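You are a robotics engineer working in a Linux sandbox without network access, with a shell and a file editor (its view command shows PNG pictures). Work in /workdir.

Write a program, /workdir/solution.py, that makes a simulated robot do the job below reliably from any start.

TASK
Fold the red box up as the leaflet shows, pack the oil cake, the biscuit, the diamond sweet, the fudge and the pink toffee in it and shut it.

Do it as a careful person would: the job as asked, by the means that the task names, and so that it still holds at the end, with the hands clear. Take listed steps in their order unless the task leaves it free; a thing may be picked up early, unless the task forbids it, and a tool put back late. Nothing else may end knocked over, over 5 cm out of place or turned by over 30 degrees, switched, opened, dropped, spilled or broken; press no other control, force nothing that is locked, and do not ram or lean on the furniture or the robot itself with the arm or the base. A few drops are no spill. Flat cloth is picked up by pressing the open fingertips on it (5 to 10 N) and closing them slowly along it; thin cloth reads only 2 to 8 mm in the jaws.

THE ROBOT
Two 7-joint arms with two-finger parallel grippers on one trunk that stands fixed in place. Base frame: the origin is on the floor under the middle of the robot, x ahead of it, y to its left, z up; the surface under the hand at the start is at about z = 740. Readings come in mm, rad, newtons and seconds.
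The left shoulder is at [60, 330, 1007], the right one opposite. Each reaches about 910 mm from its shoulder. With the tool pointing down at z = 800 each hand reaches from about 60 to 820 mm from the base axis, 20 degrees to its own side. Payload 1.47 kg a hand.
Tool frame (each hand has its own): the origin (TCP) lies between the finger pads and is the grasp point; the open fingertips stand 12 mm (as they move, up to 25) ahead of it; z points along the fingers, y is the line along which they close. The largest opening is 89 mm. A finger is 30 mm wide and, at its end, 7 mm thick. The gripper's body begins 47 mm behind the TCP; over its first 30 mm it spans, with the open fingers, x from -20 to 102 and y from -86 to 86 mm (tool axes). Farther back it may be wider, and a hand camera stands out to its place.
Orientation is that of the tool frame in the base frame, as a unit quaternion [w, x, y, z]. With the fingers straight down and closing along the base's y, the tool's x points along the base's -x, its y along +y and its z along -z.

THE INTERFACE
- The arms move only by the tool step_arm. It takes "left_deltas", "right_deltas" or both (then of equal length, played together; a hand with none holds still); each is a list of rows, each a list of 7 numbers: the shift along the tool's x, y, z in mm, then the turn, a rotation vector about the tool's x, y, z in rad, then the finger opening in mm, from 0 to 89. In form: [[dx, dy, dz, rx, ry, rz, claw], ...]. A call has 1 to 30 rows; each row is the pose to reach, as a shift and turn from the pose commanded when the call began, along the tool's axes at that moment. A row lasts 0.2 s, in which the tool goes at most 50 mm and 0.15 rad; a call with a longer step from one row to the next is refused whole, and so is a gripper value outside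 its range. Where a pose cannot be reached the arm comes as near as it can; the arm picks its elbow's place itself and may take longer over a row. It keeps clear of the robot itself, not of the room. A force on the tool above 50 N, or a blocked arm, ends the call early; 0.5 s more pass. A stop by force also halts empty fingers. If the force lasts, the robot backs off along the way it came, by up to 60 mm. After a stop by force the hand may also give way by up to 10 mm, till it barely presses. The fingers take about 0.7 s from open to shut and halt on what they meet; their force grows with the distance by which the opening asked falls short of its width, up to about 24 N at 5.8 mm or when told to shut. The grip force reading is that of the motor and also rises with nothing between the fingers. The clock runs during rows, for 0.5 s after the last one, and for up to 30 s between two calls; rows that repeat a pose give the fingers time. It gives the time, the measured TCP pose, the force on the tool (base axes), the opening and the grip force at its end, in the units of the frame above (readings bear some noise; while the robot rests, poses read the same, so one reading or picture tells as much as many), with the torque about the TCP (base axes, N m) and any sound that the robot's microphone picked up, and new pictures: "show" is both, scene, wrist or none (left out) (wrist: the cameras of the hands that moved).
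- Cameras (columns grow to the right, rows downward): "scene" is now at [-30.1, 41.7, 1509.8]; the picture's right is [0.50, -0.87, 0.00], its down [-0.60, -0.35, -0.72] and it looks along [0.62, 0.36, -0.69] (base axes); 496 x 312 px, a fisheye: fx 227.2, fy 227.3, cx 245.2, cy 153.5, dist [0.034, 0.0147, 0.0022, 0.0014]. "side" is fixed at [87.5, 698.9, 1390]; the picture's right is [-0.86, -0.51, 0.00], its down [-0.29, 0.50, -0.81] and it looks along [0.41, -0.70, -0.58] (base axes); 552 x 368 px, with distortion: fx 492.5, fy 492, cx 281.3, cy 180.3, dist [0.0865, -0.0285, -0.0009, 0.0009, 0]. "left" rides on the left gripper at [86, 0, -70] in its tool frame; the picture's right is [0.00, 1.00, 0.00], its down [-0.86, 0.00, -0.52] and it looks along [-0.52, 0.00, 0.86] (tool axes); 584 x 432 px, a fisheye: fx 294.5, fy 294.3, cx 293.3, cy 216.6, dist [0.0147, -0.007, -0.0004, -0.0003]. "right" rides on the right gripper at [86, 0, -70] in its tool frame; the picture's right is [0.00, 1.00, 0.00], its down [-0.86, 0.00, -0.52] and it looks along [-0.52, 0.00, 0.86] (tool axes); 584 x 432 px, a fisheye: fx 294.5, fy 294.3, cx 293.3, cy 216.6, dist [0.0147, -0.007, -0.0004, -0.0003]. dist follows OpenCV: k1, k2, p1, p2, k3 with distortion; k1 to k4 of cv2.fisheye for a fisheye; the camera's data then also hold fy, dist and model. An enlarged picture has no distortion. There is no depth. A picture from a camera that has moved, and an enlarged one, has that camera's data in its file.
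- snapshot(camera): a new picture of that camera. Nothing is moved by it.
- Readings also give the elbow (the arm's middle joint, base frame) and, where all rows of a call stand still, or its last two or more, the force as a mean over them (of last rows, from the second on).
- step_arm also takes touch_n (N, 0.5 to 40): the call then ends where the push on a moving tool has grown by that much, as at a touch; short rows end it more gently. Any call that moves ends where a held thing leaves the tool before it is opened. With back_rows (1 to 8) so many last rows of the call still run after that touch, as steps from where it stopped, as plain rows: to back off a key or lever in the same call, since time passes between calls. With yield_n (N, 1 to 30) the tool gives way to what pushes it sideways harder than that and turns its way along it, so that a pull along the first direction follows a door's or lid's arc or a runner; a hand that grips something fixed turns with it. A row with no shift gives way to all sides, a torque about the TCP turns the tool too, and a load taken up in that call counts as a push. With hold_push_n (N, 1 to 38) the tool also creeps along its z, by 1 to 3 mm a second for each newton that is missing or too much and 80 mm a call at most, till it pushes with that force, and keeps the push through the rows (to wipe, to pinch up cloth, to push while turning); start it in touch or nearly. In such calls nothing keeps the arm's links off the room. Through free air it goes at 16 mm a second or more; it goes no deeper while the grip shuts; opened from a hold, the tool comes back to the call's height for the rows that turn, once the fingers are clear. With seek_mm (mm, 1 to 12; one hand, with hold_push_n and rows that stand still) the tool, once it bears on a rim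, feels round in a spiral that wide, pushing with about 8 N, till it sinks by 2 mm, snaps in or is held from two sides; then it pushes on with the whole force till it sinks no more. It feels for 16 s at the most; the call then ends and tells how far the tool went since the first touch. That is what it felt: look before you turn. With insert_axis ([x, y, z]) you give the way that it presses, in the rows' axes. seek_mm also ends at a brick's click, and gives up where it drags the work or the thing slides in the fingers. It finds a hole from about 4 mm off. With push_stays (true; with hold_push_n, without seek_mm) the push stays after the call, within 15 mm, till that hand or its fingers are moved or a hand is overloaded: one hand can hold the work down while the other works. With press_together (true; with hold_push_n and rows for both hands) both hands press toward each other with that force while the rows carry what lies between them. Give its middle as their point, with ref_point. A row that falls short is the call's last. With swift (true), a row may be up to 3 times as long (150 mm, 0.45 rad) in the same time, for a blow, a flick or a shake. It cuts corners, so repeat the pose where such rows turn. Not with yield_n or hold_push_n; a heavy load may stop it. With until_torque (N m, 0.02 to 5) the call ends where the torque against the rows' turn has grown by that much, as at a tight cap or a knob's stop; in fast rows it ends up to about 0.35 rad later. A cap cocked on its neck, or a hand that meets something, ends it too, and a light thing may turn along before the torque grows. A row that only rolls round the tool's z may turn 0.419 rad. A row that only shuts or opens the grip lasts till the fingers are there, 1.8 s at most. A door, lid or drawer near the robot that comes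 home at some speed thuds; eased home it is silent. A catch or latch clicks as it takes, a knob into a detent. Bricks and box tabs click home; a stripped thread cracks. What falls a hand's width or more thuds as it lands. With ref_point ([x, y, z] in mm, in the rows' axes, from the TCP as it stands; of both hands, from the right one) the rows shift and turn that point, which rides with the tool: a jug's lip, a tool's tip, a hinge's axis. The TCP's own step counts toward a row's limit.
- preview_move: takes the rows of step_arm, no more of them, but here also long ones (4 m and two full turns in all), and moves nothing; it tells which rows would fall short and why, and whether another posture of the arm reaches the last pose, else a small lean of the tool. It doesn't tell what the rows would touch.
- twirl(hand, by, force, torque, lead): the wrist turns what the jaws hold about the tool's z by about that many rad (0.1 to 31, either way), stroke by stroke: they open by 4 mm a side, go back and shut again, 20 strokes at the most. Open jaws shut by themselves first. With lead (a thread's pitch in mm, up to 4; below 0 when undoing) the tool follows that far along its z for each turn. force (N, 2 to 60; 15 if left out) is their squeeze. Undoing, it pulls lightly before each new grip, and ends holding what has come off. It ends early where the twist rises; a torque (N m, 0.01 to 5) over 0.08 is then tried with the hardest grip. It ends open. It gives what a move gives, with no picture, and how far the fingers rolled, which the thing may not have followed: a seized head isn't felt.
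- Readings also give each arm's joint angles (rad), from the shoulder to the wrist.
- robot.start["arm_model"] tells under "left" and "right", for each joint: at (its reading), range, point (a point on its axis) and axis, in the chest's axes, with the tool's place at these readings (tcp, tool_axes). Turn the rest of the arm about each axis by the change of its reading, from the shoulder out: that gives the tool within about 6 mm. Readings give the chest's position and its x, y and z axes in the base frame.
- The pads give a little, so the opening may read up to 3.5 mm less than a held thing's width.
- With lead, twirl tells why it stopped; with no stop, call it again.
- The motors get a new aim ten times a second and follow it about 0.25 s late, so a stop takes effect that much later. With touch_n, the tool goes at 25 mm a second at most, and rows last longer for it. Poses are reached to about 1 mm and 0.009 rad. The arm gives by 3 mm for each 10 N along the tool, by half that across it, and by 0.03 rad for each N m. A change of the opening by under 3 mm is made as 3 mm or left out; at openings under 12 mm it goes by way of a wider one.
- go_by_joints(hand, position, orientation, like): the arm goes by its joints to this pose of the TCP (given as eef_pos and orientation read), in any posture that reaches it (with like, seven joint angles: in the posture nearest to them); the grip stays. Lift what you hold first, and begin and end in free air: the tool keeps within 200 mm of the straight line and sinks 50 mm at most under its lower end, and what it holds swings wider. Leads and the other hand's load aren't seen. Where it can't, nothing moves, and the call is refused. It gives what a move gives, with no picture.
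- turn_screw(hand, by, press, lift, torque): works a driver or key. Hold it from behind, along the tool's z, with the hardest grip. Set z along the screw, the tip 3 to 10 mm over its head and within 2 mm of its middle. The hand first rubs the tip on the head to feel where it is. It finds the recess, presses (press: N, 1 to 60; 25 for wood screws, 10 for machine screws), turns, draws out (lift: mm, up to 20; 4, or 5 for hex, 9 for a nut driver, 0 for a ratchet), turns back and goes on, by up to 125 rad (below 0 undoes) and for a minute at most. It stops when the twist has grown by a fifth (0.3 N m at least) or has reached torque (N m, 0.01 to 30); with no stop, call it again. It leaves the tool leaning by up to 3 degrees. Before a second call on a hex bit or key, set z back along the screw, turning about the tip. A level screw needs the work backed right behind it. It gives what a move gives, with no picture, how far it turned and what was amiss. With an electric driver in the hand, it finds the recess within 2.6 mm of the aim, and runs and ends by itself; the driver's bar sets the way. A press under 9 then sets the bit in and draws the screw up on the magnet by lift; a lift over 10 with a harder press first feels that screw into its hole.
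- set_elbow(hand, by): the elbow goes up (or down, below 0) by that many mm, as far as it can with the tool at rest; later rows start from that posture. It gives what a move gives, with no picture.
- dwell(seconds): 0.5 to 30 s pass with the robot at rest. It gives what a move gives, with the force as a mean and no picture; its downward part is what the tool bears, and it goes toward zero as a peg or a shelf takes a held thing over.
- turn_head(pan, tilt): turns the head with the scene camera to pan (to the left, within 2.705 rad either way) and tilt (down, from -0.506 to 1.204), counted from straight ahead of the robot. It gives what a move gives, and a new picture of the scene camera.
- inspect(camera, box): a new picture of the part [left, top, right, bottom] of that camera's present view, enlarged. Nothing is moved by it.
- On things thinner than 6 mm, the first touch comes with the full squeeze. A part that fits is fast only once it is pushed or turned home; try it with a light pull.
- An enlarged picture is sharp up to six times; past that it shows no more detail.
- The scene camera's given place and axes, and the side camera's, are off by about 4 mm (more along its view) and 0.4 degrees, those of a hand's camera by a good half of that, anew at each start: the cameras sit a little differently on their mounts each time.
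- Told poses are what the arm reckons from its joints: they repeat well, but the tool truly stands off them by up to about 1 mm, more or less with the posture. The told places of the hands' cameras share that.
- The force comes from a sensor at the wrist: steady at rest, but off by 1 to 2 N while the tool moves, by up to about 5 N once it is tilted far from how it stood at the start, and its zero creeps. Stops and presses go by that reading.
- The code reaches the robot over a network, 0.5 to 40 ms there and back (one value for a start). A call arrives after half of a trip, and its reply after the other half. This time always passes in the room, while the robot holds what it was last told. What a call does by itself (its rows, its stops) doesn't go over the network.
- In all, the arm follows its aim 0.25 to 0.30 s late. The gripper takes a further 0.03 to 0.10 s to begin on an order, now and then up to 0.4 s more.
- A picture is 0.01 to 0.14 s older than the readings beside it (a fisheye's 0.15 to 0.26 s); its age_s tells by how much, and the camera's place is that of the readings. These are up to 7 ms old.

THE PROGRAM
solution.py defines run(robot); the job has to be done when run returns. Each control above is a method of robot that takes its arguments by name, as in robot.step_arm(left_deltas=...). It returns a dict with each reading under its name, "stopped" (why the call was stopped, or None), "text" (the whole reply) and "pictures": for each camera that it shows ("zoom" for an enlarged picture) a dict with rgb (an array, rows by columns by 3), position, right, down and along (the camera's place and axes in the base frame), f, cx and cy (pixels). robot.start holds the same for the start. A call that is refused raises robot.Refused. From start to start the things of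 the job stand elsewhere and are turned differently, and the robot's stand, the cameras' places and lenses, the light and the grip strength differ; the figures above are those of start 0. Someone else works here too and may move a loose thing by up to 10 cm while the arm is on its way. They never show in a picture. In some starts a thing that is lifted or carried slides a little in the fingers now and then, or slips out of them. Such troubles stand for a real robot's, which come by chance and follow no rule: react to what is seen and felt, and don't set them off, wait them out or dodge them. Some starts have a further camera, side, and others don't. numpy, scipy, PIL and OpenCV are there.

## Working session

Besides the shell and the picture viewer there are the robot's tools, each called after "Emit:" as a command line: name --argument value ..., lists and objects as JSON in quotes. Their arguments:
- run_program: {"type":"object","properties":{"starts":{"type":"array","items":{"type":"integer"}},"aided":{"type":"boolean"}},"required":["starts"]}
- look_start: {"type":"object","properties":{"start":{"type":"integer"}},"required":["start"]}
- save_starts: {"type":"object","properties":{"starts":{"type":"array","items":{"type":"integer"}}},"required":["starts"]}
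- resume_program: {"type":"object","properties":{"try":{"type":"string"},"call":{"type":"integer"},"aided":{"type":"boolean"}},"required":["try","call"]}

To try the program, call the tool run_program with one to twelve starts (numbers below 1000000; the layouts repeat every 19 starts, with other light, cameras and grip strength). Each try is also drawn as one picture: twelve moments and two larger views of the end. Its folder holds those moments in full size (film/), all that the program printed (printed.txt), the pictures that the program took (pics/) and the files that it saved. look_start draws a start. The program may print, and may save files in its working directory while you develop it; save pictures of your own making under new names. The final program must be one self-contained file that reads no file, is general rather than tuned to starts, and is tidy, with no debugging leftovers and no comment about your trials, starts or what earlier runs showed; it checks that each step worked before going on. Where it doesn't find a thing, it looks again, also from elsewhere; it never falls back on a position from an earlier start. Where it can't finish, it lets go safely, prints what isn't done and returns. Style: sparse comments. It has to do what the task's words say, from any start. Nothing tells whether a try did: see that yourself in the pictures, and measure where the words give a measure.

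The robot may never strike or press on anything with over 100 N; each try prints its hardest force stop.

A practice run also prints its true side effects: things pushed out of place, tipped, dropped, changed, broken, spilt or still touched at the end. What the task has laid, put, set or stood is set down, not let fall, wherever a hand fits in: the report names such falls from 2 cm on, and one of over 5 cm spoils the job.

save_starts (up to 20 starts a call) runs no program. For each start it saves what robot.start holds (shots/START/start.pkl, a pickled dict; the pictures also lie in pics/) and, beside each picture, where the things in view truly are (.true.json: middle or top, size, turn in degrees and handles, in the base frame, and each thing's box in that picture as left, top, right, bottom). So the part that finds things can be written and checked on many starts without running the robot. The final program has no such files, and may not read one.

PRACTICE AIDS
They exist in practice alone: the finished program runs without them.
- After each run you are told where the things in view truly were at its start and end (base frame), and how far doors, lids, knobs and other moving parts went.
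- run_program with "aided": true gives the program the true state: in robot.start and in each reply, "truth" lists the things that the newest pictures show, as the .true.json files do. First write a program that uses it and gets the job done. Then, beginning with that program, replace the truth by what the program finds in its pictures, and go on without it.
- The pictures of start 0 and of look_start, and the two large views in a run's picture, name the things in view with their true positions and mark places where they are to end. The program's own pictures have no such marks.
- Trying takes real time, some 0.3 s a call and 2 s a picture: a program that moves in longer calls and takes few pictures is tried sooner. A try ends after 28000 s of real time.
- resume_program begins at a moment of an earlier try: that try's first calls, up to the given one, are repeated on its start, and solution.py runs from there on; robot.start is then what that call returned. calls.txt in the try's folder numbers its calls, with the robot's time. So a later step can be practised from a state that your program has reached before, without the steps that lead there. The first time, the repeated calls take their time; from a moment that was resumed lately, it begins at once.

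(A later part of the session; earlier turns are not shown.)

Emit:
run_program --starts '[228,229,230,231,232,233,234,235]' --aided true

```text
start 228: the program ran to its end; ended at 220 s after 134 calls; force stops 1, the hardest at 50 N; side effects: none; picture: runs/071_start228/film.png
truly, at the start (base frame, mm): red box middle [463.0, -102.0, 741.0], turned 172.0 degrees; oil cake middle [423.0, 190.0, 762.0], turned -88.0 degrees; red box inside top [462.0, -103.0, 743.0], turned 172.0 degrees; biscuit middle [462.0, 263.0, 756.0], turned -88.0 degrees; diamond sweet middle [505.0, 193.0, 756.0], turned -80.0 degrees; fudge middle [544.0, 266.0, 758.0], turned -4.0 degrees; pink toffee middle [587.0, 195.0, 757.0], turned -95.0 degrees; cotton wick middle [495.0, 402.0, 757.0], turned 90.0 degrees; cotton wick middle [445.0, 402.0, 757.0], turned 90.0 degrees; cotton wick middle [545.0, 402.0, 757.0], turned 90.0 degrees; cotton wick middle [395.0, 402.0, 757.0], turned 90.0 degrees; oil cup middle [496.0, 474.0, 751.0], turned 90.0 degrees; oil cup middle [392.0, 474.0, 751.0], turned 90.0 degrees; cotton wick middle [345.0, 402.0, 757.0], turned 90.0 degrees; red box front wall middle [477.0, 4.0, 741.0], turned to -0.0 degrees (shut 90.0, open 0.0); leaf-lined board middle [504.0, 229.0, 744.0], turned -88.0 degrees
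truly, at the end (base frame, mm): red box middle [420.0, -63.0, 742.0], turned -173.0 degrees; oil cake middle [423.0, 190.0, 762.0], turned -88.0 degrees; red box inside top [420.0, -65.0, 743.0], turned -173.0 degrees; biscuit middle [462.0, 263.0, 756.0], turned -88.0 degrees; diamond sweet middle [505.0, 193.0, 756.0], turned -80.0 degrees; fudge middle [544.0, 266.0, 758.0], turned -4.0 degrees; pink toffee middle [587.0, 195.0, 757.0], turned -95.0 degrees; red box inner wall middle [400.0, 99.0, 742.0], turned to 0.0 degrees (shut 90.0, open 0.0); red box lid middle [445.0, -270.0, 741.0], turned to 0.0 degrees (shut 90.0, open 0.0); red box wall top middle [404.0, 71.0, 742.0], turned to 0.2 degrees (shut 90.0, open 0.0); red box front wall middle [407.0, 43.0, 742.0], turned to 0.1 degrees (shut 90.0, open 0.0); red box back wall middle [433.0, -169.0, 742.0], turned to -0.0 degrees (shut 90.0, open 0.0); red box right lid wing middle [350.0, -285.0, 742.0], turned to 0.2 degrees (shut 90.0, open 0.0); red box left lid wing middle [541.0, -261.0, 742.0], turned to 0.2 degrees (shut 90.0, open 0.0); red box right front ear middle [303.0, 31.0, 749.0], turned to 0.1 degrees (shut 90.0, open 0.0); red box lid flap middle [457.0, -366.0, 742.0], turned to 0.3 degrees (shut 90.0, open 0.0)
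truly, parts that move: red box front wall turns from 90 (shut) to 0 (open) degrees: -0 at the start, -0 to 0.2 on the way, 0.1 at the end; red box wall top turns from 90 (shut) to 0 (open) degrees: 0 at the start, 0 to 0.2 on the way, 0.2 at the end; red box inner wall turns from 90 (shut) to 0 (open) degrees: 0 at the start, 0 to 0 on the way, 0 at the end; red box right front ear turns from 90 (shut) to 0 (open) degrees: -0 at the start, -0 to 0.1 on the way, 0.1 at the end; red box right side turns from 90 (shut) to 0 (open) degrees: -0 at the start, -0 to 51.4 on the way, 18.4 at the end; red box left front ear turns from 90 (shut) to 0 (open) degrees: -0 at the start, -0 to 0.2 on the way, 0.2 at the end; red box left side turns from 90 (shut) to 0 (open) degrees: -0 at the start, -0 to 0.2 on the way, 0.2 at the end; red box lid flap turns from 90 (shut) to 0 (open) degrees: 0 at the start, 0 to 0.3 on the way, 0.3 at the end
Gave up: could not fold a side up. Not done: fold the tray, fold the lid, find the sweets, pack the oil cake, pack the biscuit, pack the diamond sweet, pack the fudge, pack the pink toffee, shut the box

start 229: the program ran to its end; ended at 812 s after 373 calls; force stops 0; side effects: none; picture: runs/071_start229/film.png
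truly, at the start (base frame, mm): red box middle [466.0, -104.0, 741.0], turned -91.0 degrees; oil cake middle [642.0, 264.0, 762.0], turned 102.0 degrees; red box inside top [468.0, -104.0, 743.0], turned -91.0 degrees; biscuit middle [617.0, 185.0, 756.0], turned 102.0 degrees; diamond sweet middle [562.0, 247.0, 756.0], turned 110.0 degrees; fudge middle [536.0, 168.0, 758.0], turned -174.0 degrees; pink toffee middle [481.0, 231.0, 757.0], turned 95.0 degrees; cotton wick middle [445.0, 352.0, 757.0], turned 90.0 degrees; cotton wick middle [395.0, 352.0, 757.0], turned 90.0 degrees; cotton wick middle [495.0, 352.0, 757.0], turned 90.0 degrees; cotton wick middle [545.0, 352.0, 757.0], turned 90.0 degrees; oil cup middle [442.0, 424.0, 751.0], turned 90.0 degrees; leaf-lined board middle [569.0, 212.0, 744.0], turned 102.0 degrees; cotton wick middle [595.0, 352.0, 757.0], turned 90.0 degrees; oil cup middle [546.0, 424.0, 751.0], turned 90.0 degrees; red box left front ear middle [360.0, 5.0, 741.0], turned to -0.0 degrees (shut 90.0, open 0.0)
truly, at the end (base frame, mm): red box middle [452.0, -132.0, 741.0], turned -180.0 degrees; oil cake middle [492.0, -151.0, 757.0], turned -158.0 degrees; red box inside top [452.0, -134.0, 743.0], turned -180.0 degrees; biscuit middle [472.0, -98.0, 751.0], turned -89.0 degrees; diamond sweet middle [447.0, -159.0, 751.0], turned -123.0 degrees; fudge middle [412.0, -103.0, 753.0], turned 178.0 degrees; pink toffee middle [404.0, -162.0, 752.0], turned -179.0 degrees; red box lid middle [452.0, -139.0, 789.0], turned to 94.4 degrees (shut 90.0, open 0.0); red box right lid wing middle [376.0, -137.0, 769.0], turned to 93.5 degrees (shut 90.0, open 0.0); red box right side middle [370.0, -132.0, 767.0], turned to 89.6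 degrees (shut 90.0, open 0.0); red box right back ear middle [399.0, -211.0, 767.0], turned to 89.4 degrees (shut 90.0, open 0.0); red box back wall middle [452.0, -215.0, 767.0], turned to 87.6 degrees (shut 90.0, open 0.0); red box wall top middle [452.0, -54.0, 792.0], turned to 84.9 degrees (shut 90.0, open 0.0); red box right front ear middle [399.0, -54.0, 767.0], turned to 89.6 degrees (shut 90.0, open 0.0); red box lid flap middle [452.0, -62.0, 765.0], turned to 85.3 degrees (shut 90.0, open 0.0); red box inner wall middle [452.0, -57.0, 767.0], turned to 94.3 degrees (shut 90.0, open 0.0)
truly, parts that move: red box left front ear turns from 90 (shut) to 0 (open) degrees: -0 at the start, -27.9 to 148.2 on the way, 89.6 at the end; red box front wall turns from 90 (shut) to 0 (open) degrees: -0 at the start, -0 to 90.6 on the way, 89.4 at the end; red box wall top turns from 90 (shut) to 0 (open) degrees: -0 at the start, -0 to 89.1 on the way, 84.9 at the end; red box left side turns from 90 (shut) to 0 (open) degrees: -0 at the start, -0 to 146.8 on the way, 89.1 at the end; red box inner wall turns from 90 (shut) to 0 (open) degrees: 0 at the start, 0 to 109.4 on the way, 94.3 at the end; red box left back ear turns from 90 (shut) to 0 (open) degrees: 0 at the start, -27.9 to 151.9 on the way, 89.5 at the end; red box back wall turns from 90 (shut) to 0 (open) degrees: -0 at the start, -0.1 to 90.5 on the way, 87.6 at the end; red box right side turns from 90 (shut) to 0 (open) degrees: -0 at the start, -0 to 148.2 on the way, 89.6 at the end

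start 230: the program ran to its end; ended at 761 s after 351 calls; force stops 0; side effects: none; picture: runs/071_start230/film.png
truly, at the start (base frame, mm): red box middle [536.0, -229.0, 741.0], turned -166.0 degrees; oil cake middle [587.0, 89.0, 762.0], turned 80.0 degrees; red box inside top [536.0, -231.0, 743.0], turned -166.0 degrees; biscuit middle [535.0, 25.0, 756.0], turned 80.0 degrees; diamond sweet middle [507.0, 103.0, 756.0], turned 88.0 degrees; fudge middle [454.0, 39.0, 758.0], turned 164.0 degrees; pink toffee middle [426.0, 117.0, 757.0], turned 73.0 degrees; red box right front ear middle [407.0, -150.0, 741.0], turned to -0.0 degrees (shut 90.0, open 0.0); red box right side middle [432.0, -254.0, 741.0], turned to -0.0 degrees (shut 90.0, open 0.0); red box front wall middle [511.0, -125.0, 741.0], turned to -0.0 degrees (shut 90.0, open 0.0); red box wall top middle [504.0, -98.0, 741.0], turned to -0.0 degrees (shut 90.0, open 0.0); red box inner wall middle [497.0, -71.0, 741.0], turned to 0.0 degrees (shut 90.0, open 0.0); red box right back ear middle [457.0, -358.0, 741.0], turned to 0.0 degrees (shut 90.0, open 0.0); cotton wick middle [445.0, 252.0, 757.0], turned 90.0 degrees; cotton wick middle [395.0, 252.0, 757.0], turned 90.0 degrees; red box left front ear middle [614.0, -100.0, 741.0], turned to -0.0 degrees (shut 90.0, open 0.0)
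truly, at the end (base frame, mm): red box middle [452.0, -162.0, 741.0], turned 180.0 degrees; oil cake middle [490.0, -179.0, 757.0], turned 150.0 degrees; red box inside top [452.0, -163.0, 743.0], turned 180.0 degrees; biscuit middle [471.0, -127.0, 751.0], turned -111.0 degrees; diamond sweet middle [444.0, -188.0, 751.0], turned -123.0 degrees; fudge middle [412.0, -132.0, 753.0], turned 178.0 degrees; pink toffee middle [405.0, -190.0, 752.0], turned -179.0 degrees; red box lid middle [452.0, -168.0, 789.0], turned to 93.5 degrees (shut 90.0, open 0.0); red box right lid wing middle [377.0, -165.0, 770.0], turned to 94.6 degrees (shut 90.0, open 0.0); red box right side middle [371.0, -161.0, 767.0], turned to 89.5 degrees (shut 90.0, open 0.0); red box right back ear middle [398.0, -240.0, 767.0], turned to 89.5 degrees (shut 90.0, open 0.0); red box back wall middle [452.0, -244.0, 767.0], turned to 88.4 degrees (shut 90.0, open 0.0); red box wall top middle [453.0, -83.0, 792.0], turned to 84.4 degrees (shut 90.0, open 0.0); red box right front ear middle [400.0, -83.0, 767.0], turned to 89.6 degrees (shut 90.0, open 0.0); red box lid flap middle [453.0, -91.0, 766.0], turned to 86.4 degrees (shut 90.0, open 0.0); red box inner wall middle [453.0, -87.0, 768.0], turned to 94.8 degrees (shut 90.0, open 0.0)
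truly, parts that move: red box right front ear turns from 90 (shut) to 0 (open) degrees: -0 at the start, -27.9 to 149.8 on the way, 89.6 at the end; red box right side turns from 90 (shut) to 0 (open) degrees: -0 at the start, -0 to 146.7 on the way, 89.5 at the end; red box front wall turns from 90 (shut) to 0 (open) degrees: -0 at the start, -0 to 90.6 on the way, 89.5 at the end; red box wall top turns from 90 (shut) to 0 (open) degrees: -0 at the start, -0 to 88.4 on the way, 84.4 at the end; red box inner wall turns from 90 (shut) to 0 (open) degrees: 0 at the start, 0 to 109 on the way, 94.8 at the end; red box right back ear turns from 90 (shut) to 0 (open) degrees: 0 at the start, -27.9 to 153.2 on the way, 89.5 at the end; red box left front ear turns from 90 (shut) to 0 (open) degrees: -0 at the start, -28 to 149.1 on the way, 89.6 at the end; red box back wall turns from 90 (shut) to 0 (open) degrees: -0 at the start, -0 to 90.5 on the way, 88.4 at the end

start 231: the program ran to its end; ended at 806 s after 372 calls; force stops 0; side effects: none; picture: runs/071_start231/film.png
truly, at the start (base frame, mm): red box middle [387.0, -168.0, 741.0], turned -136.0 degrees; oil cake middle [660.0, 172.0, 762.0], turned 118.0 degrees; red box inside top [388.0, -169.0, 743.0], turned -136.0 degrees; biscuit middle [658.0, 89.0, 756.0], turned 118.0 degrees; diamond sweet middle [588.0, 133.0, 756.0], turned 126.0 degrees; fudge middle [586.0, 50.0, 758.0], turned -158.0 degrees; pink toffee middle [516.0, 94.0, 757.0], turned 111.0 degrees; cotton wick middle [495.0, 252.0, 757.0], turned 90.0 degrees; cotton wick middle [445.0, 252.0, 757.0], turned 90.0 degrees; cotton wick middle [545.0, 252.0, 757.0], turned 90.0 degrees; cotton wick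 middle [395.0, 252.0, 757.0], turned 90.0 degrees; oil cup middle [442.0, 324.0, 751.0], turned 90.0 degrees; red box back wall middle [461.0, -245.0, 741.0], turned to -0.0 degrees (shut 90.0, open 0.0); oil cup middle [546.0, 324.0, 751.0], turned 90.0 degrees; red box left side middle [464.0, -94.0, 741.0], turned to -0.0 degrees (shut 90.0, open 0.0); cotton wick middle [595.0, 252.0, 757.0], turned 90.0 degrees
truly, at the end (base frame, mm): red box middle [441.0, -146.0, 741.0], turned 180.0 degrees; oil cake middle [481.0, -165.0, 757.0], turned -141.0 degrees; red box inside top [441.0, -147.0, 743.0], turned 180.0 degrees; biscuit middle [461.0, -113.0, 751.0], turned -73.0 degrees; diamond sweet middle [435.0, -171.0, 751.0], turned -123.0 degrees; fudge middle [401.0, -117.0, 753.0], turned -2.0 degrees; pink toffee middle [393.0, -175.0, 752.0], turned 180.0 degrees; red box lid middle [441.0, -153.0, 789.0], turned to 94.5 degrees (shut 90.0, open 0.0); red box right lid wing middle [366.0, -150.0, 769.0], turned to 94.4 degrees (shut 90.0, open 0.0); red box right side middle [360.0, -145.0, 767.0], turned to 89.6 degrees (shut 90.0, open 0.0); red box right back ear middle [388.0, -224.0, 767.0], turned to 89.5 degrees (shut 90.0, open 0.0); red box back wall middle [441.0, -228.0, 767.0], turned to 87.6 degrees (shut 90.0, open 0.0); red box wall top middle [442.0, -67.0, 792.0], turned to 86.7 degrees (shut 90.0, open 0.0); red box right front ear middle [389.0, -67.0, 767.0], turned to 89.6 degrees (shut 90.0, open 0.0); red box lid flap middle [441.0, -75.0, 765.0], turned to 85.2 degrees (shut 90.0, open 0.0); red box inner wall middle [441.0, -71.0, 767.0], turned to 92.5 degrees (shut 90.0, open 0.0)
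truly, parts that move: red box back wall turns from 90 (shut) to 0 (open) degrees: -0 at the start, -0 to 90.5 on the way, 87.6 at the end; red box left side turns from 90 (shut) to 0 (open) degrees: -0 at the start, -0 to 148.4 on the way, 89.2 at the end; red box left back ear turns from 90 (shut) to 0 (open) degrees: 0 at the start, -34.4 to 151 on the way, 89.5 at the end; red box right side turns from 90 (shut) to 0 (open) degrees: 0 at the start, 0 to 149.8 on the way, 89.6 at the end; red box front wall turns from 90 (shut) to 0 (open) degrees: -0 at the start, -0 to 90.6 on the way, 89.4 at the end; red box right back ear turns from 90 (shut) to 0 (open) degrees: 0 at the start, -40.7 to 152.3 on the way, 89.5 at the end; red box left front ear turns from 90 (shut) to 0 (open) degrees: -0 at the start, -34.5 to 149.8 on the way, 89.6 at the end; red box wall top turns from 90 (shut) to 0 (open) degrees: -0 at the start, -0 to 90.7 on the way, 86.7 at the end

start 232: the program ran to its end; ended at 797 s after 364 calls; force stops 0; side effects: none; picture: runs/071_start232/film.png
truly, at the start (base frame, mm): red box middle [525.0, -219.0, 741.0], turned 162.0 degrees; oil cake middle [494.0, 45.0, 762.0], turned -95.0 degrees; red box inside top [525.0, -221.0, 743.0], turned 162.0 degrees; biscuit middle [541.0, 113.0, 756.0], turned -95.0 degrees; diamond sweet middle [576.0, 38.0, 756.0], turned -87.0 degrees; fudge middle [623.0, 106.0, 758.0], turned -11.0 degrees; pink toffee middle [657.0, 31.0, 757.0], turned -102.0 degrees; cotton wick middle [445.0, 252.0, 757.0], turned 90.0 degrees; cotton wick middle [395.0, 252.0, 757.0], turned 90.0 degrees; cotton wick middle [495.0, 252.0, 757.0], turned 90.0 degrees; oil cup middle [442.0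, 324.0, 751.0], turned 90.0 degrees; cotton wick middle [545.0, 252.0, 757.0], turned 90.0 degrees; red box right side middle [424.0, -186.0, 741.0], turned to -0.0 degrees (shut 90.0, open 0.0); red box right back ear middle [391.0, -287.0, 741.0], turned to 0.0 degrees (shut 90.0, open 0.0); red box right front ear middle [458.0, -84.0, 741.0], turned to -0.0 degrees (shut 90.0, open 0.0); oil cup middle [546.0, 324.0, 751.0], turned 90.0 degrees
truly, at the end (base frame, mm): red box middle [450.0, -144.0, 741.0], turned -180.0 degrees; oil cake middle [493.0, -163.0, 757.0], turned 5.0 degrees; red box inside top [450.0, -146.0, 743.0], turned -180.0 degrees; biscuit middle [471.0, -111.0, 751.0], turned 74.0 degrees; diamond sweet middle [443.0, -172.0, 751.0], turned 57.0 degrees; fudge middle [413.0, -116.0, 753.0], turned -2.0 degrees; pink toffee middle [403.0, -174.0, 752.0], turned 0.0 degrees; red box lid middle [450.0, -151.0, 789.0], turned to 94.1 degrees (shut 90.0, open 0.0); red box right lid wing middle [374.0, -149.0, 770.0], turned to 93.1 degrees (shut 90.0, open 0.0); red box right side middle [368.0, -144.0, 767.0], turned to 89.5 degrees (shut 90.0, open 0.0); red box right back ear middle [397.0, -223.0, 767.0], turned to 89.4 degrees (shut 90.0, open 0.0); red box back wall middle [450.0, -227.0, 767.0], turned to 87.6 degrees (shut 90.0, open 0.0); red box wall top middle [449.0, -65.0, 792.0], turned to 83.7 degrees (shut 90.0, open 0.0); red box right front ear middle [397.0, -66.0, 767.0], turned to 89.6 degrees (shut 90.0, open 0.0); red box lid flap middle [450.0, -74.0, 766.0], turned to 85.7 degrees (shut 90.0, open 0.0); red box inner wall middle [450.0, -69.0, 768.0], turned to 95.4 degrees (shut 90.0, open 0.0)
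truly, parts that move: red box right side turns from 90 (shut) to 0 (open) degrees: -0 at the start, -0 to 149 on the way, 89.5 at the end; red box right back ear turns from 90 (shut) to 0 (open) degrees: 0 at the start, -37.2 to 153 on the way, 89.4 at the end; red box right front ear turns from 90 (shut) to 0 (open) degrees: -0 at the start, -37.3 to 147.6 on the way, 89.6 at the end; red box back wall turns from 90 (shut) to 0 (open) degrees: -0 at the start, -0 to 90.5 on the way, 87.6 at the end; red box front wall turns from 90 (shut) to 0 (open) degrees: -0 at the start, -0 to 90.6 on the way, 89.5 at the end; red box wall top turns from 90 (shut) to 0 (open) degrees: -0 at the start, -0 to 87 on the way, 83.7 at the end; red box lid flap turns from 90 (shut) to 0 (open) degrees: 0 at the start, 0 to 109 on the way, 85.7 at the end; red box right lid wing turns from 90 (shut) to 0 (open) degrees: 0 at the start, 0 to 157.2 on the way, 93.1 at the end

start 233: the program ran to its end; ended at 803 s after 370 calls; force stops 0; side effects: none; picture: runs/071_start233/film.png
truly, at the start (base frame, mm): red box middle [357.0, -36.0, 741.0], turned -169.0 degrees; oil cake middle [502.0, 185.0, 762.0], turned -90.0 degrees; red box inside top [357.0, -38.0, 743.0], turned -169.0 degrees; biscuit middle [542.0, 257.0, 756.0], turned -90.0 degrees; diamond sweet middle [584.0, 186.0, 756.0], turned -82.0 degrees; fudge middle [624.0, 258.0, 758.0], turned -6.0 degrees; pink toffee middle [666.0, 186.0, 757.0], turned -97.0 degrees; oil cup middle [496.0, 424.0, 751.0], turned 90.0 degrees; cotton wick middle [495.0, 352.0, 757.0], turned 90.0 degrees; cotton wick middle [445.0, 352.0, 757.0], turned 90.0 degrees; oil cup middle [444.0, 500.0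, 751.0], turned 90.0 degrees; oil cup middle [392.0, 424.0, 751.0], turned 90.0 degrees; cotton wick middle [545.0, 352.0, 757.0], turned 90.0 degrees; oil cup middle [548.0, 500.0, 751.0], turned 90.0 degrees; cotton wick middle [395.0, 352.0, 757.0], turned 90.0 degrees; cotton wick middle [345.0, 352.0, 757.0], turned 90.0 degrees
truly, at the end (base frame, mm): red box middle [452.0, -132.0, 741.0], turned -180.0 degrees; oil cake middle [493.0, -152.0, 757.0], turned 12.0 degrees; red box inside top [452.0, -134.0, 743.0], turned -180.0 degrees; biscuit middle [471.0, -101.0, 751.0], turned 84.0 degrees; diamond sweet middle [443.0, -161.0, 751.0], turned 57.0 degrees; fudge middle [414.0, -104.0, 753.0], turned -2.0 degrees; pink toffee middle [403.0, -163.0, 752.0], turned 0.0 degrees; red box lid middle [452.0, -139.0, 789.0], turned to 94.4 degrees (shut 90.0, open 0.0); red box right lid wing middle [376.0, -137.0, 769.0], turned to 95.1 degrees (shut 90.0, open 0.0); red box right side middle [370.0, -133.0, 767.0], turned to 89.6 degrees (shut 90.0, open 0.0); red box right back ear middle [399.0, -211.0, 767.0], turned to 89.5 degrees (shut 90.0, open 0.0); red box back wall middle [452.0, -215.0, 767.0], turned to 87.6 degrees (shut 90.0, open 0.0); red box wall top middle [451.0, -54.0, 792.0], turned to 85.3 degrees (shut 90.0, open 0.0); red box right front ear middle [399.0, -54.0, 767.0], turned to 89.6 degrees (shut 90.0, open 0.0); red box lid flap middle [451.0, -62.0, 765.0], turned to 85.3 degrees (shut 90.0, open 0.0); red box inner wall middle [451.0, -58.0, 767.0], turned to 93.9 degrees (shut 90.0, open 0.0)
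truly, parts that move: red box back wall turns from 90 (shut) to 0 (open) degrees: -0 at the start, -0.1 to 90.5 on the way, 87.6 at the end; red box left back ear turns from 90 (shut) to 0 (open) degrees: 0 at the start, -31 to 152 on the way, 89.5 at the end; red box left side turns from 90 (shut) to 0 (open) degrees: -0 at the start, -0 to 147.6 on the way, 89.1 at the end; red box right back ear turns from 90 (shut) to 0 (open) degrees: 0 at the start, -40.7 to 152.8 on the way, 89.5 at the end; red box right side turns from 90 (shut) to 0 (open) degrees: -0 at the start, -0 to 149.8 on the way, 89.6 at the end; red box right front ear turns from 90 (shut) to 0 (open) degrees: -0 at the start, -40.7 to 150 on the way, 89.6 at the end; red box front wall turns from 90 (shut) to 0 (open) degrees: -0 at the start, -0 to 90.6 on the way, 89.4 at the end; red box wall top turns from 90 (shut) to 0 (open) degrees: -0 at the start, -0 to 89.7 on the way, 85.3 at the end

start 234: the program ran to its end; ended at 606 s after 292 calls; force stops 0; side effects: none; picture: runs/071_start234/film.png
truly, at the start (base frame, mm): red box middle [463.0, -124.0, 741.0], turned -152.0 degrees; oil cake middle [393.0, 113.0, 762.0], turned -87.0 degrees; red box inside top [464.0, -126.0, 743.0], turned -152.0 degrees; biscuit middle [430.0, 187.0, 756.0], turned -87.0 degrees; diamond sweet middle [475.0, 118.0, 756.0], turned -79.0 degrees; fudge middle [512.0, 192.0, 758.0], turned -3.0 degrees; pink toffee middle [557.0, 123.0, 757.0], turned -94.0 degrees; cotton wick middle [395.0, 302.0, 757.0], turned 90.0 degrees; cotton wick middle [445.0, 302.0, 757.0], turned 90.0 degrees; leaf-lined board middle [473.0, 154.0, 744.0], turned -87.0 degrees; cotton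 wick middle [345.0, 302.0, 757.0], turned 90.0 degrees; cotton wick middle [495.0, 302.0, 757.0], turned 90.0 degrees; oil cup middle [392.0, 374.0, 751.0], turned 90.0 degrees; cotton wick middle [545.0, 302.0, 757.0], turned 90.0 degrees; oil cup middle [496.0, 374.0, 751.0], turned 90.0 degrees; red box right side middle [369.0, -174.0, 741.0], turned to -0.0 degrees (shut 90.0, open 0.0)
truly, at the end (base frame, mm): red box middle [450.0, -133.0, 741.0], turned 180.0 degrees; oil cake middle [493.0, -151.0, 757.0], turned 75.0 degrees; red box inside top [450.0, -134.0, 743.0], turned 180.0 degrees; biscuit middle [471.0, -99.0, 751.0], turned 83.0 degrees; diamond sweet middle [470.0, 59.0, 753.0], turned -52.0 degrees; fudge middle [512.0, 192.0, 758.0], turned -3.0 degrees; pink toffee middle [557.0, 123.0, 757.0], turned -94.0 degrees; leaf-lined board middle [473.0, 154.0, 744.0], turned -87.0 degrees; red box lid flap middle [448.0, -369.0, 889.0], turned to 59.4 degrees (shut 90.0, open 0.0); cotton wick middle [495.0, 302.0, 757.0], turned 90.0 degrees; cotton wick middle [445.0, 302.0, 757.0], turned 90.0 degrees; cotton wick middle [545.0, 302.0, 757.0], turned 90.0 degrees; cotton wick middle [395.0, 302.0, 757.0], turned 90.0 degrees; red box wall top middle [451.0, -54.0, 792.0], turned to 88.6 degrees (shut 90.0, open 0.0); cotton wick middle [345.0, 302.0, 757.0], turned 90.0 degrees; oil cup middle [496.0, 374.0, 751.0], turned 90.0 degrees
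truly, parts that move: red box right side turns from 90 (shut) to 0 (open) degrees: -0 at the start, -0 to 149.8 on the way, 89.6 at the end; red box right front ear turns from 90 (shut) to 0 (open) degrees: -0 at the start, -40.7 to 150.3 on the way, 89.6 at the end; red box front wall turns from 90 (shut) to 0 (open) degrees: -0 at the start, -0 to 90.6 on the way, 89.4 at the end; red box wall top turns from 90 (shut) to 0 (open) degrees: -0 at the start, -0 to 90.8 on the way, 88.6 at the end; red box right back ear turns from 90 (shut) to 0 (open) degrees: 0 at the start, -40.7 to 153.8 on the way, 85.6 at the end; red box back wall turns from 90 (shut) to 0 (open) degrees: -0 at the start, -0 to 39 on the way, 38.9 at the end; red box inner wall turns from 90 (shut) to 0 (open) degrees: 0 at the start, 0 to 110 on the way, 90.6 at the end; red box left side turns from 90 (shut) to 0 (open) degrees: -0 at the start, -0 to 148.7 on the way, 89.2 at the end
Gave up: the diamond sweet was not found. Not done: pack the diamond sweet, pack the fudge, pack the pink toffee, shut the box

start 235: the program ran to its end; ended at 117 s after 59 calls; force stops 0; side effects: none; picture: runs/071_start235/film.png
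truly, at the start (base frame, mm): red box middle [514.0, -292.0, 741.0], turned 173.0 degrees; oil cake middle [599.0, 124.0, 762.0], turned 109.0 degrees; red box inside top [514.0, -294.0, 743.0], turned 173.0 degrees; biscuit middle [584.0, 43.0, 756.0], turned 109.0 degrees; diamond sweet middle [521.0, 97.0, 756.0], turned 117.0 degrees; fudge middle [506.0, 16.0, 758.0], turned -167.0 degrees; pink toffee middle [444.0, 70.0, 757.0], turned 102.0 degrees; red box right side middle [408.0, -280.0, 741.0], turned to -0.0 degrees (shut 90.0, open 0.0); red box right front ear middle [420.0, -174.0, 741.0], turned to -0.0 degrees (shut 90.0, open 0.0); red box front wall middle [526.0, -186.0, 741.0], turned to -0.0 degrees (shut 90.0, open 0.0); red box wall top middle [529.0, -158.0, 741.0], turned to -0.0 degrees (shut 90.0, open 0.0); red box inner wall middle [533.0, -130.0, 741.0], turned to 0.0 degrees (shut 90.0, open 0.0); red box right back ear middle [396.0, -386.0, 741.0], turned to 0.0 degrees (shut 90.0, open 0.0); red box back wall middle [502.0, -399.0, 741.0], turned to -0.0 degrees (shut 90.0, open 0.0); red box left side middle [620.0, -305.0, 741.0], turned to -0.0 degrees (shut 90.0, open 0.0); red box left front ear middle [632.0, -198.0, 741.0], turned to -0.0 degrees (shut 90.0, open 0.0)
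truly, at the end (base frame, mm): red box middle [446.0, -268.0, 742.0], turned -179.0 degrees; oil cake middle [599.0, 124.0, 762.0], turned 109.0 degrees; red box inside top [446.0, -270.0, 743.0], turned -179.0 degrees; biscuit middle [584.0, 43.0, 756.0], turned 109.0 degrees; diamond sweet middle [521.0, 97.0, 756.0], turned 117.0 degrees; fudge middle [506.0, 16.0, 758.0], turned -167.0 degrees; pink toffee middle [444.0, 70.0, 757.0], turned 102.0 degrees; red box inner wall middle [445.0, -105.0, 742.0], turned to 0.0 degrees (shut 90.0, open 0.0); red box lid middle [448.0, -476.0, 741.0], turned to 0.0 degrees (shut 90.0, open 0.0); red box wall top middle [445.0, -133.0, 742.0], turned to 0.1 degrees (shut 90.0, open 0.0); red box front wall middle [445.0, -161.0, 742.0], turned to 0.0 degrees (shut 90.0, open 0.0); red box back wall middle [447.0, -375.0, 742.0], turned to -0.0 degrees (shut 90.0, open 0.0); red box right lid wing middle [352.0, -480.0, 742.0], turned to 0.1 degrees (shut 90.0, open 0.0); red box left lid wing middle [544.0, -479.0, 742.0], turned to 0.2 degrees (shut 90.0, open 0.0); red box lid flap middle [449.0, -573.0, 742.0], turned to 0.3 degrees (shut 90.0, open 0.0); red box right front ear middle [339.0, -162.0, 744.0], turned to 0.0 degrees (shut 90.0, open 0.0)
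truly, parts that move: red box right side turns from 90 (shut) to 0 (open) degrees: -0 at the start, -0 to 22.2 on the way, 6 at the end; red box right front ear turns from 90 (shut) to 0 (open) degrees: -0 at the start, -0 to -0 on the way, 0 at the end; red box front wall turns from 90 (shut) to 0 (open) degrees: -0 at the start, -0 to -0 on the way, 0 at the end; red box wall top turns from 90 (shut) to 0 (open) degrees: -0 at the start, -0 to 0.1 on the way, 0.1 at the end; red box inner wall turns from 90 (shut) to 0 (open) degrees: 0 at the start, 0 to 0 on the way, 0 at the end; red box right back ear turns from 90 (shut) to 0 (open) degrees: 0 at the start, 0 to 0.1 on the way, 0 at the end; red box back wall turns from 90 (shut) to 0 (open) degrees: -0 at the start, -0 to 0.1 on the way, -0 at the end; red box left side turns from 90 (shut) to 0 (open) degrees: -0 at the start, -0 to 0.1 on the way, 0.1 at the end
```

```bash
cd /workdir; for d in runs/071_*; do echo "## $d $(cat $d/printed.txt|cut -c1-80)"; grep -E "False|STOP|REFUSED|Error|let_go \(|MOVER|sees_box" $d/log.txt | cut -c1-150 | head -20; done; cat dev/spy.py; cat L
```

```text
## runs/071_start228 Gave up: could not fold a side up. Not done: fold the tray, fold the lid, find t
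[54] 95.9 arc<lift_side  |l F=[ 0.1  0.3 -0.3] w=40.4 STOP stopped in row 3 (right hand): the force on the tool passed its limit at 50 N (the readings
   == let_go () -> None [414.8 -63.1 187.2]   
   == let_go () -> None [419.6 -61.  186.9]   
   == let_go () -> None [421.6 -60.7 186.5]   
   == let_go () -> None [420.5 -61.1 186.6]   
   == let_go () -> None [420.1 -61.6 186.7]   
   == let_go () -> None [419.4 -62.  186.9]   
## runs/071_start229 
   == MOVER ('oil cake', (60, -70, 15))
[237]  picture<sees_box snapshot
   == sees_box False 0.0 [0. 0. 0.]
   == put ('oil cake', array([ 489.5, -150.5,  371.4]), 0) -> False [ 448.4 -131.8  180.4]   
   == pack ('oil cake',) -> False [ 508.4 -201.5  195.4]   
[272]  picture<sees_box snapshot
   == sees_box True 0.59 [ 0.2  0.1 -0.3]
[291]  picture<sees_box snapshot
   == sees_box True 0.46 [ 0.  -1.9 -0.6]
[309]  picture<sees_box snapshot
   == sees_box True 0.6 [-1.1 -0.3  0.3]
[327]  picture<sees_box snapshot
   == sees_box True 0.79 [-0.4  0.4 -0.1]
[347]  picture<sees_box snapshot
   == sees_box True 0.76 [-0.7 -0.4  0.1]
## runs/071_start230 
   == pick  -> False [ 448.5 -161.8  180.7]   
   == pack ('oil cake',) -> False [ 448.5 -161.8  180.7]   
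[220]  picture<sees_box snapshot
   == sees_box True 0.59 [ 0.8 -0.8 -0.3]
[239]  picture<sees_box snapshot
   == sees_box True 0.43 [ 0.4 -1.2 -0.4]
   == MOVER ('diamond sweet', (30, -40, -15))
[262]  picture<sees_box snapshot
   == sees_box False 0.03 [ 6.2 33.8 -4.7]
   == put ('diamond sweet', array([ 442.9, -188.8,  384.8]), 0) -> False [ 448.6 -161.8  180.8]   
   == pack ('diamond sweet',) -> False [ 480.  -202.1  165.9]   
[287]  picture<sees_box snapshot
   == sees_box True 0.52 [-0.2 -0.6 -0.5]
[305]  picture<sees_box snapshot
   == sees_box True 0.74 [ 1.3  0.6 -0.2]
[325]  picture<sees_box snapshot
   == sees_box True 0.78 [-0.5 -0.7 -0.2]
## runs/071_start231 
[220]  picture<sees_box snapshot
   == sees_box True 0.6 [-0.1 -0.  -0.4]
[239]  picture<sees_box snapshot
   == sees_box True 0.48 [ 1.4  0.  -0.5]
[257]  picture<sees_box snapshot
   == sees_box True 0.67 [ 0.6 -1.1 -0.3]
   == MOVER ('fudge', (75, 20, -10))
[280]  picture<sees_box snapshot
   == sees_box False 0.0 [0. 0. 0.]
   == put ('fudge', array([ 399.8, -115.7,  358.4]), 0) -> False [ 437.9 -144.4  180.4]   
   == pack ('fudge',) -> False [ 513.2 -125.3  170.6]   
[315]  picture<sees_box snapshot
   == sees_box True 0.84 [ 0.7  0.5 -0.5]
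   == pick  -> False [ 440.6 -144.6  180. ]   
   == pack ('pink toffee',) -> False [ 440.6 -144.6  180. ]   
[346]  picture<sees_box snapshot
   == sees_box True 0.78 [0.1 0.5 0. ]
## runs/071_start232 
[226]  picture<sees_box snapshot
   == sees_box True 0.65 [ 0.3 -0.8 -0.5]
   == MOVER ('biscuit', (-12, -80, 8))
[249]  picture<sees_box snapshot
   == sees_box False 0.11 [-21.  -13.5   2. ]
   == put ('biscuit', array([ 470.4, -111.1,  439.2]), 0) -> False [ 449.6 -144.2  180.2]   
   == pack ('biscuit',) -> False [ 437.3 -225.3  188.1]   
[284]  picture<sees_box snapshot
   == sees_box True 0.57 [ 0.9  0.1 -0.8]
[302]  picture<sees_box snapshot
   == sees_box True 0.62 [ 1.7 -0.8 -0.5]
[320]  picture<sees_box snapshot
   == sees_box True 0.72 [ 0.6  0.2 -0.3]
[338]  picture<sees_box snapshot
   == sees_box True 0.73 [ 0.8 -1.9 -0.3]
## runs/071_start233 
[213]  picture<sees_box snapshot
   == sees_box True 0.58 [ 0.4 -0.1 -0.3]
[239]  picture<sees_box snapshot
   == sees_box True 0.45 [ 0.7  0.  -0.5]
   == MOVER ('diamond sweet', (30, -40, -15))
[262]  picture<sees_box snapshot
   == sees_box False 0.04 [ 0.7 -2.4 -0.3]
   == put ('diamond sweet', array([ 442.4, -159.4,  384.6]), 0) -> False [ 448.1 -132.3  180.6]   
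   == pack ('diamond sweet',) -> False [ 477.7 -175.1  165.3]   
[287]  picture<sees_box snapshot
   == sees_box True 0.58 [ 0.5 -0.1 -0.1]
[305]  picture<sees_box snapshot
   == sees_box True 0.76 [ 0.8  0.1 -0.2]
[324]  picture<sees_box snapshot
   == sees_box True 0.8 [ 0.3 -0.5 -0.1]
   == pack ('pink toffee',) -> False [ 449.9 -133.9  180.2]   
[344]  picture<sees_box snapshot
   == sees_box True 0.74 [ 0.2 -1.  -0.1]
## runs/071_start234 Gave up: the diamond sweet was not found. Not done: pack the diamond sweet, pack
   == pick  -> False [ 451.  -132.1  179.8]   
   == pack ('oil cake',) -> False [ 451.  -132.1  179.8]   
[229]  picture<sees_box snapshot
   == sees_box True 0.63 [-0.4 -0.1  0.2]
[248]  picture<sees_box snapshot
   == sees_box True 0.5 [ 0.3 -0.9 -0.5]
[268]  picture<sees_box snapshot
   == sees_box True 0.6 [-0.1 -0.5 -0.6]
   == let_go () -> None [ 451.2 -132.7  179.3]   
## runs/071_start235 
   == fold_side (1,) -> False [ 446.1 -268.   180.1]   
TypeError: can't multiply sequence by non-int of type 'numpy.bool'


# ======== practice harness (not part of the program)
import sys as _sys, pickle as _pk, traceback as _tb, time as _tm
np.set_printoptions(suppress=True, linewidth=200, precision=1)
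_log = open('log.txt', 'w')
def note(*a): _log.write(' '.join(str(x) for x in a) + '\n'); _log.flush()
_pics = []
def _short(n): return ''.join(w[0] for w in n.split()[2:]).upper()
class Spy:
    def __init__(s, robot):
        s.robot, s.start, s.n, s.T, s.job, s.last = robot, robot.start, 0, {}, None, {}
        s.Refused = robot.Refused
        for t in robot.start.get('truth') or []: s.T[t['name']] = t
    def __getattr__(s, name):
        def call(**k):
            if s.n > 650: raise SystemError('call cap')
            s.n += 1; f = _sys._getframe(1); where = []
            while f:
                if f.f_code.co_name not in ('play', 'do', 'call', '<genexpr>', '<listcomp>', 'attempt', '__enter__', '__exit__', 'feel') and 'self' in f.f_locals and isinstance(f.f_locals['self'], Arms):
                    where.append(f.f_code.co_name); s.job = f.f_locals['self']
                f = f.f_back
            try: r = getattr(s.robot, name)(**k)
            except Exception as e: note(f'[{s.n}] REFUSED', name, where, e); raise
            seen = r.get('truth') or []
            for t in seen: s.T[t['name']] = t
            out = f"[{s.n}] {r.get('time', '')} {'<'.join(where[:2])} {name if name != 'step_arm' else ''}"
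            if name == 'snapshot':
                _pics.append(dict(n=s.n, cam=k['camera'], where=where, pic=r['pictures'][k['camera']], truth={t['name']: t for t in seen}, all=dict(s.T), place=np.array(s.job.place), folds=dict(s.job.folds), mounts=dict(s.job.mounts)))
            for h in ('left', 'right'):
                if h + '_deltas' in k or k.get('hand') == h:
                    F = np.array(r.get(h + '_mean force', r[h + '_force'])); q = np.degrees(r[h + '_joint angles']).round().astype(int)
                    out += f" |{h[0]} F={(F @ rz(s.job.place[2])).round(1)} w={r[h + '_gripper_width']}"
                    if r[h + '_grasp_force'] > 1 and r[h + '_gripper_width'] > 12: out += f" gf={r[h + '_grasp_force']}"
                    if h + '_deltas' in k and not r['stopped'] and 'hold_push_n' not in k:
                        p, R, _ = s.job.aim[h]; e = np.array(r[h + '_eef_pos']) - p - R @ k[h + '_deltas'][-1][:3]
                        if np.linalg.norm(e) > 2 + np.linalg.norm(F) * .8: out += f' ERR={e.round(1)}'
                        w_, x_, y_, z_ = r[h + '_orientation']; er = Rotation.from_matrix(Rotation.from_quat([x_, y_, z_, w_]).as_matrix() @ (R @ spin(np.degrees(k[h + '_deltas'][-1][3:6]))).T).as_rotvec() * 1000
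                        if np.linalg.norm(er) > 10 and np.linalg.norm(F) < 1.5: out += f' ERRrot={er.round()}'
                    if name != 'step_arm' or where[0] == 'fly' or q[1] < 0 and abs(q[2]) > 45 or abs(q[0]) > 160 or abs(q[2]) > 160 or abs(q[4]) > 100 or abs(q[6]) > 168 or q[3] > 170: out += f' q={q}'
            if r.get('heard'): out += f" HEARD {r['heard']}"
            if r.get('stopped') and 'as much as was asked' not in r['stopped']: out += ' left-tool' if 'left the tool' in r['stopped'] else ' STOP ' + r['stopped'][:160]
            odd = [l for l in r['text'].split('\n') if l and not re.match(r'stops so far|(left|right)_|(left|right) joints allow|time|chest|head|stopped|heard|truth|pictures|age', l)]
            if odd and name == 'step_arm': out += ' ODD ' + ' / '.join(odd)[:260]
            for t in seen:
                if 'now' in t and abs(t['now'] - s.last.get(t['name'], 0)) > 2.5: out += f" {_short(t['name'])}={t['now']:.0f}"; s.last[t['name']] = t['now']
                elif 'centre' in t and 'now' not in t and np.linalg.norm(np.subtract(t['centre'], s.last.setdefault(t['name'], t['centre']))) > 6 and t['name'] not in ('cotton wick', 'oil cup'):
                    out += f" <{t['name']} {t['centre']} {t.get('yaw')} {t.get('tilt')}>"; s.last[t['name']] = t['centre']
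            note(out)
            return r
        return call
def _watch(cls, name):
    f = getattr(cls, name)
    def g(self, *a, **k):
        r = f(self, *a, **k); r_ = np.round(r, 1) if isinstance(r, tuple) else r; b = self.robot.T.get('red box'); e = ''
        if b and name in ('look', 'calibrate'): e = f"err={np.r_[(self.place[:2] - b['centre'][:2]) @ rz(b['yaw'])[:2, :2], wrap(self.place[2] - b['yaw'])]}"
        note('   ==', name, a if name not in ('look', 'pick') else '', '->', r_, self.place, e, {(n if isinstance(n, str) else n[0] + str(n[1:])).replace(' ', ''): round(float(v)) for n, v in self.folds.items() if name == 'look' and a and n in [*(a[0] or ()), *(a[1] if len(a) > 1 else ())]} or '', _share[-1:] if name in ('look', 'calibrate') else '')
        return r
    setattr(cls, name, g)
_share = []; _fit = fit_card
def fit_card(*a, **k):
    r = _fit(*a, **k); _share.append(round(float(r[-1]), 2)); return r
for _n in ('look', 'calibrate', 'arrange', 'bite', 'fold_side', 'fold_ear', 'roll_front', 'lock_tabs', 'fold_wing', 'fold_tuck', 'lift_front', 'raise_lid', 'pick', 'put', 'pack', 'shut', 'grip_wall', 'spot', 'fold_lid', 'let_go'):
    if hasattr(Job, _n): _watch(Job, _n)
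_guess = guess_folds
def guess_folds(pics, place, folds, options):
    for name, angles in options.items():
        if name[0] == 'ear':
            ag = lambda tr: [int((card_mask(pic, place, tr) * card_votes(pic['rgb'])).sum()) for pic in pics]
            b = np.array(ag(folds)); note('      ear', name, [int((np.array(ag({**folds, name: a})) - b).sum()) for a in angles])
    return _guess(pics, place, folds, options)
_find = find_sweet
def find_sweet(pic, sweet, near, base, board):
    p, s = _find(pic, sweet, near, base, board); n = [k for k, v in SWEETS.items() if v is sweet][0]; t = _spy[0].T.get(n)
    note('      see', n, p, round(s, 2), '' if not t else f"err={p[:2] - t['centre'][:2]} {wrap(p[2] - t['yaw'] + 33.2 * (n == 'diamond sweet'), 0, sweet.period) * (sweet.period > 45):.0f}")
    return p, s
_spy = []
_run = run
def run(robot):
    t0 = _tm.time()
    _spy.append(Spy(robot))
    try: _run(_spy[0])
    except Exception: note(_tb.format_exc())
    finally:
        note('real', round(_tm.time() - t0))
        if _pics and _pics[0]['truth']: _pk.dump(_pics, open('data.pkl', 'wb'))
#!/bin/bash
# ./L run pattern : print matching log lines
d=runs/$1; [ -d $d ] && f=$d/log.txt || f=$(ls runs/$1*/log.txt)
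cat $f | grep -E "${2:-.}" | cut -c1-${W:-200}
```

```bash
cd /workdir && cut -c1-220 runs/071_start235/log.txt | tail -90
```

```text
[1] 2.1 swing<stand_aside go_by_joints |l F=[0.1 0.3 0.1] w=88.7 q=[ -30  -39   -2  137   -1   82 -121]
[2] 5.2 swing<stand_aside go_by_joints |r F=[-0.1  0.1 -0.3] w=88.7 q=[-39 -37  -1 136  -1  81 -40]
[3] 6.4 find_card<fold_tray turn_head
[4]  picture<find_card snapshot
[5] 7.5 swing<stand_aside go_by_joints |l F=[-0.2  0.1  0.5] w=88.7 q=[ -30  -39   -2  137   -1   82 -121]
[6] 8.2 swing<stand_aside go_by_joints |r F=[ 0.2  0.  -0.3] w=88.7 q=[-39 -37  -1 136  -1  81 -40]
[7] 12.2 calibrate<g  |r F=[-0.1 -0.2  0. ] w=88.7
[8]  picture<calibrate snapshot
[9] 14.0 calibrate<g  |r F=[-0.8  0.   0.1] w=88.7
[10]  picture<calibrate snapshot
[11] 17.8 calibrate<g  |r F=[-0.1  0.   0. ] w=88.7
[12]  picture<calibrate snapshot
[13] 21.5 calibrate<g  |r F=[ 0.2  0.1 -0.1] w=88.7
[14]  picture<calibrate snapshot
[15] 22.3 swing<stand_aside go_by_joints |l F=[-0.2  0.1  0. ] w=88.7 q=[ -30  -39   -2  137   -1   82 -121]
[16] 25.4 swing<stand_aside go_by_joints |r F=[0.1 0.1 0.1] w=88.7 q=[-39 -37  -1 136  -1  81 -40]
   == calibrate ('right',) -> True [ 514.  -292.3  173.1] err=[-0.1  0.3  0.1]  [0.99]
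[17] 29.9 park<overview  |l F=[-0.6  0.1  0.1] w=88.7 |r F=[-0.3  0.1 -0.1] w=88.7
[18]  picture<overview snapshot
   == look  -> None [ 514.2 -292.7  173.1] err=[-0.2  0.7  0.1]  [1.0]
[19] 32.8 arrange<g  |l F=[ 1.1 -0.5  3. ] w=0.0 |r F=[ 2.  -0.2  6.2] w=0.0
[20] 36.6 slide<arrange  |l F=[-2.2 -0.6  6.2] w=0.0 |r F=[-2.   1.4  4. ] w=0.0 <red box [447.0, -268.0, 742.0] -180.0 0>
[21] 37.7 arrange<g  |l F=[ 0.3 -0.3  0.3] w=0.0 |r F=[-0.1  0.1 -0.1] w=0.0
[22] 39.6 park<overview  |l F=[ 0.  -0.6  0.4] w=88.7 |r F=[-0.   0.1  0.1] w=88.7
[23]  picture<overview snapshot
   == look  -> None [ 445.5 -267.5  180. ] err=[ 0.5 -0.5 -0. ]  [0.94]
   == arrange () -> None [ 445.5 -267.5  180. ]   
[24] 42.4 swing<stand_aside go_by_joints |l F=[-0.2  0.1 -0.1] w=88.7 q=[ -30  -39   -2  137   -1   82 -121]
[25] 45.3 swing<stand_aside go_by_joints |r F=[-0.1 -0.  -0.2] w=88.7 q=[-38 -37  -2 136  -1  81 -39]
[26] 49.4 calibrate<g  |l F=[ 0.1  1.1 -0.1] w=88.7 q=[-74 -39 118  74  34  85 -73]
[27]  picture<calibrate snapshot
[28] 51.2 calibrate<g  |l F=[-0.4 -0.   0.1] w=88.7 q=[-87 -39 117  75  35  86 -87]
[29]  picture<calibrate snapshot
[30] 55.0 calibrate<g  |l F=[-0.1  0.3 -0. ] w=88.7 q=[-87 -49 101  73  48  92  12]
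[31]  picture<calibrate snapshot
[32] 58.8 calibrate<g  |l F=[-0.2  0.  -0.2] w=88.7 q=[-71 -58  79  94  57  97 109]
[33]  picture<calibrate snapshot
[34] 64.1 swing<stand_aside go_by_joints |l F=[-0.2  0.2  0. ] w=88.7 q=[ -29  -39   -2  137   -1   82 -121]
[35] 64.8 swing<stand_aside go_by_joints |r F=[-0.3  0.1 -0.2] w=88.7 q=[-38 -37  -2 136  -1  81 -39]
   == calibrate ('left',) -> True [ 446.  -266.3  180.3] err=[ 0.  -1.7  0.3]  [0.99]
[36] 69.0 park<overview  |l F=[-0.7  0.6 -0.3] w=88.7 |r F=[-0.3  0.  -0.2] w=88.7
[37]  picture<overview snapshot
   == look  -> None [ 445.8 -267.6  180. ] err=[ 0.2 -0.4 -0. ]  [1.0]
[38] 71.7 fold_side<g  |l F=[-0.2 -0.1  0.2] w=39.4 |r F=[-0.4  0.6 -0.4] w=0.0
[39] 73.0 touch<holding  |r F=[-0.4  0.9  0. ] w=0.0
[40] 74.6 holding<fold_side  |r F=[3.  1.6 9.9] w=0.0
[41] 76.2 holding<fold_side  |r F=[ 2.2  0.4 18.5] w=0.0
[42] 77.7 holding<fold_side  |r F=[ 1.1  1.9 25.7] w=0.0
[43] 79.2 holding<fold_side  |r F=[ 1.   0.3 30.9] w=0.0
[44] 80.5 touch<bite  |l F=[-0.4  0.2  1.2] w=39.4
[45] 82.3 bite<g  |l F=[2.9 0.2 3.8] w=40.5 gf=1.9
[46] 83.4 bite<g  |l F=[ 7.4 -1.8  4.2] w=41.1 gf=4.4
[47] 84.6 bite<g  |l F=[11.1 -3.4  5. ] w=42.2 gf=6.0
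[48] 85.7 bite<g  |l F=[12.2 -3.7  5.2] w=42.2 gf=6.1
   == bite ('left', 0, 131.5, 12.5) -> [117.4  -1.1] [ 445.8 -267.6  180. ]   
[49] 88.1 arc<lift_side  |l F=[11.5 -1.1  0.1] w=42.2 gf=6.3 ERR=[-11.8  -0.6  -2.4] RS=22
[50] 91.2 arc<lift_side  |l F=[-0.3  0.2  0.2] w=39.4 RS=7
[51] 93.2 lift_side<fold_side  |l F=[-0.1  0.3  0.2] w=39.4
[52] 99.1 fold_side<g  |l F=[ 0.3 -0.3  0.7] w=0.0
[53] 104.9 fold_side<g  |l F=[ 0.3 -0.3  0.7] w=0.0
[54] 109.8 fold_side<g  |l F=[ 0.  -0.3  0.4] w=0.0 ERR=[ 23.7  15.3 -51.8] ERRrot=[   1. -347.    2.] ODD left hand out of reach, approached as far as the arm can: row 22 (row 22: the arm would meet the other arm; short
[55] 111.6 fold_side<g  |l F=[-0.   0.1  0.3] w=0.0
[56] 112.9 fold_side<g  |l F=[-0.2 -0.1  0. ] w=40.1
[57] 114.5 holding<fold_side  |r F=[-0.7  0.8 -0.8] w=0.0 ERR=[-2.1 -2.1  5.9]
[58] 116.8 park<overview  |l F=[-0.1 -0.2  0. ] w=88.7 |r F=[-0.1  0.7  0.2] w=88.7
[59]  picture<overview snapshot
   == look  -> None [ 446.1 -268.   180.1] err=[-0.1 -0.  -0.9] {'side(1,)': 40} [0.94]
   == fold_side (1,) -> False [ 446.1 -268.   180.1]   
Traceback (most recent call last):
  File "solution.py", line 1447, in run
    try: _run(_spy[0])
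         ~~~~^^^^^^^^^
  File "solution.py", line 1361, in run
    steps[0][1]()
    ~~~~~~~~~~~^^
  File "solution.py", line 1100, in fold_tray
    self.attempt('fold a side up', self.fold_side, side)
    ~~~~~~~~~~~~^^^^^^^^^^^^^^^^^^^^^^^^^^^^^^^^^^^^^^^^
  File "solution.py", line 840, in attempt
    if step(*args):
       ~~~~^^^^^^^
  File "solution.py", line 1420, in g
    r = f(self, *a, **k); r_ = np.round(r, 1) if isinstance(r, tuple) else r; b = self.robot.T.get('red box'); e = ''
  File "solution.py", line 1025, in fold_side
    self.do(**{helper: [raised(hold, 60), raised(hold, 4)], worker: [raised(start, 90)] + [start] * 2 * flat})
                                                                                          ~~~~~~~~~~~~^~~~~~
TypeError: can't multiply sequence by non-int of type 'numpy.bool'

real 229
```

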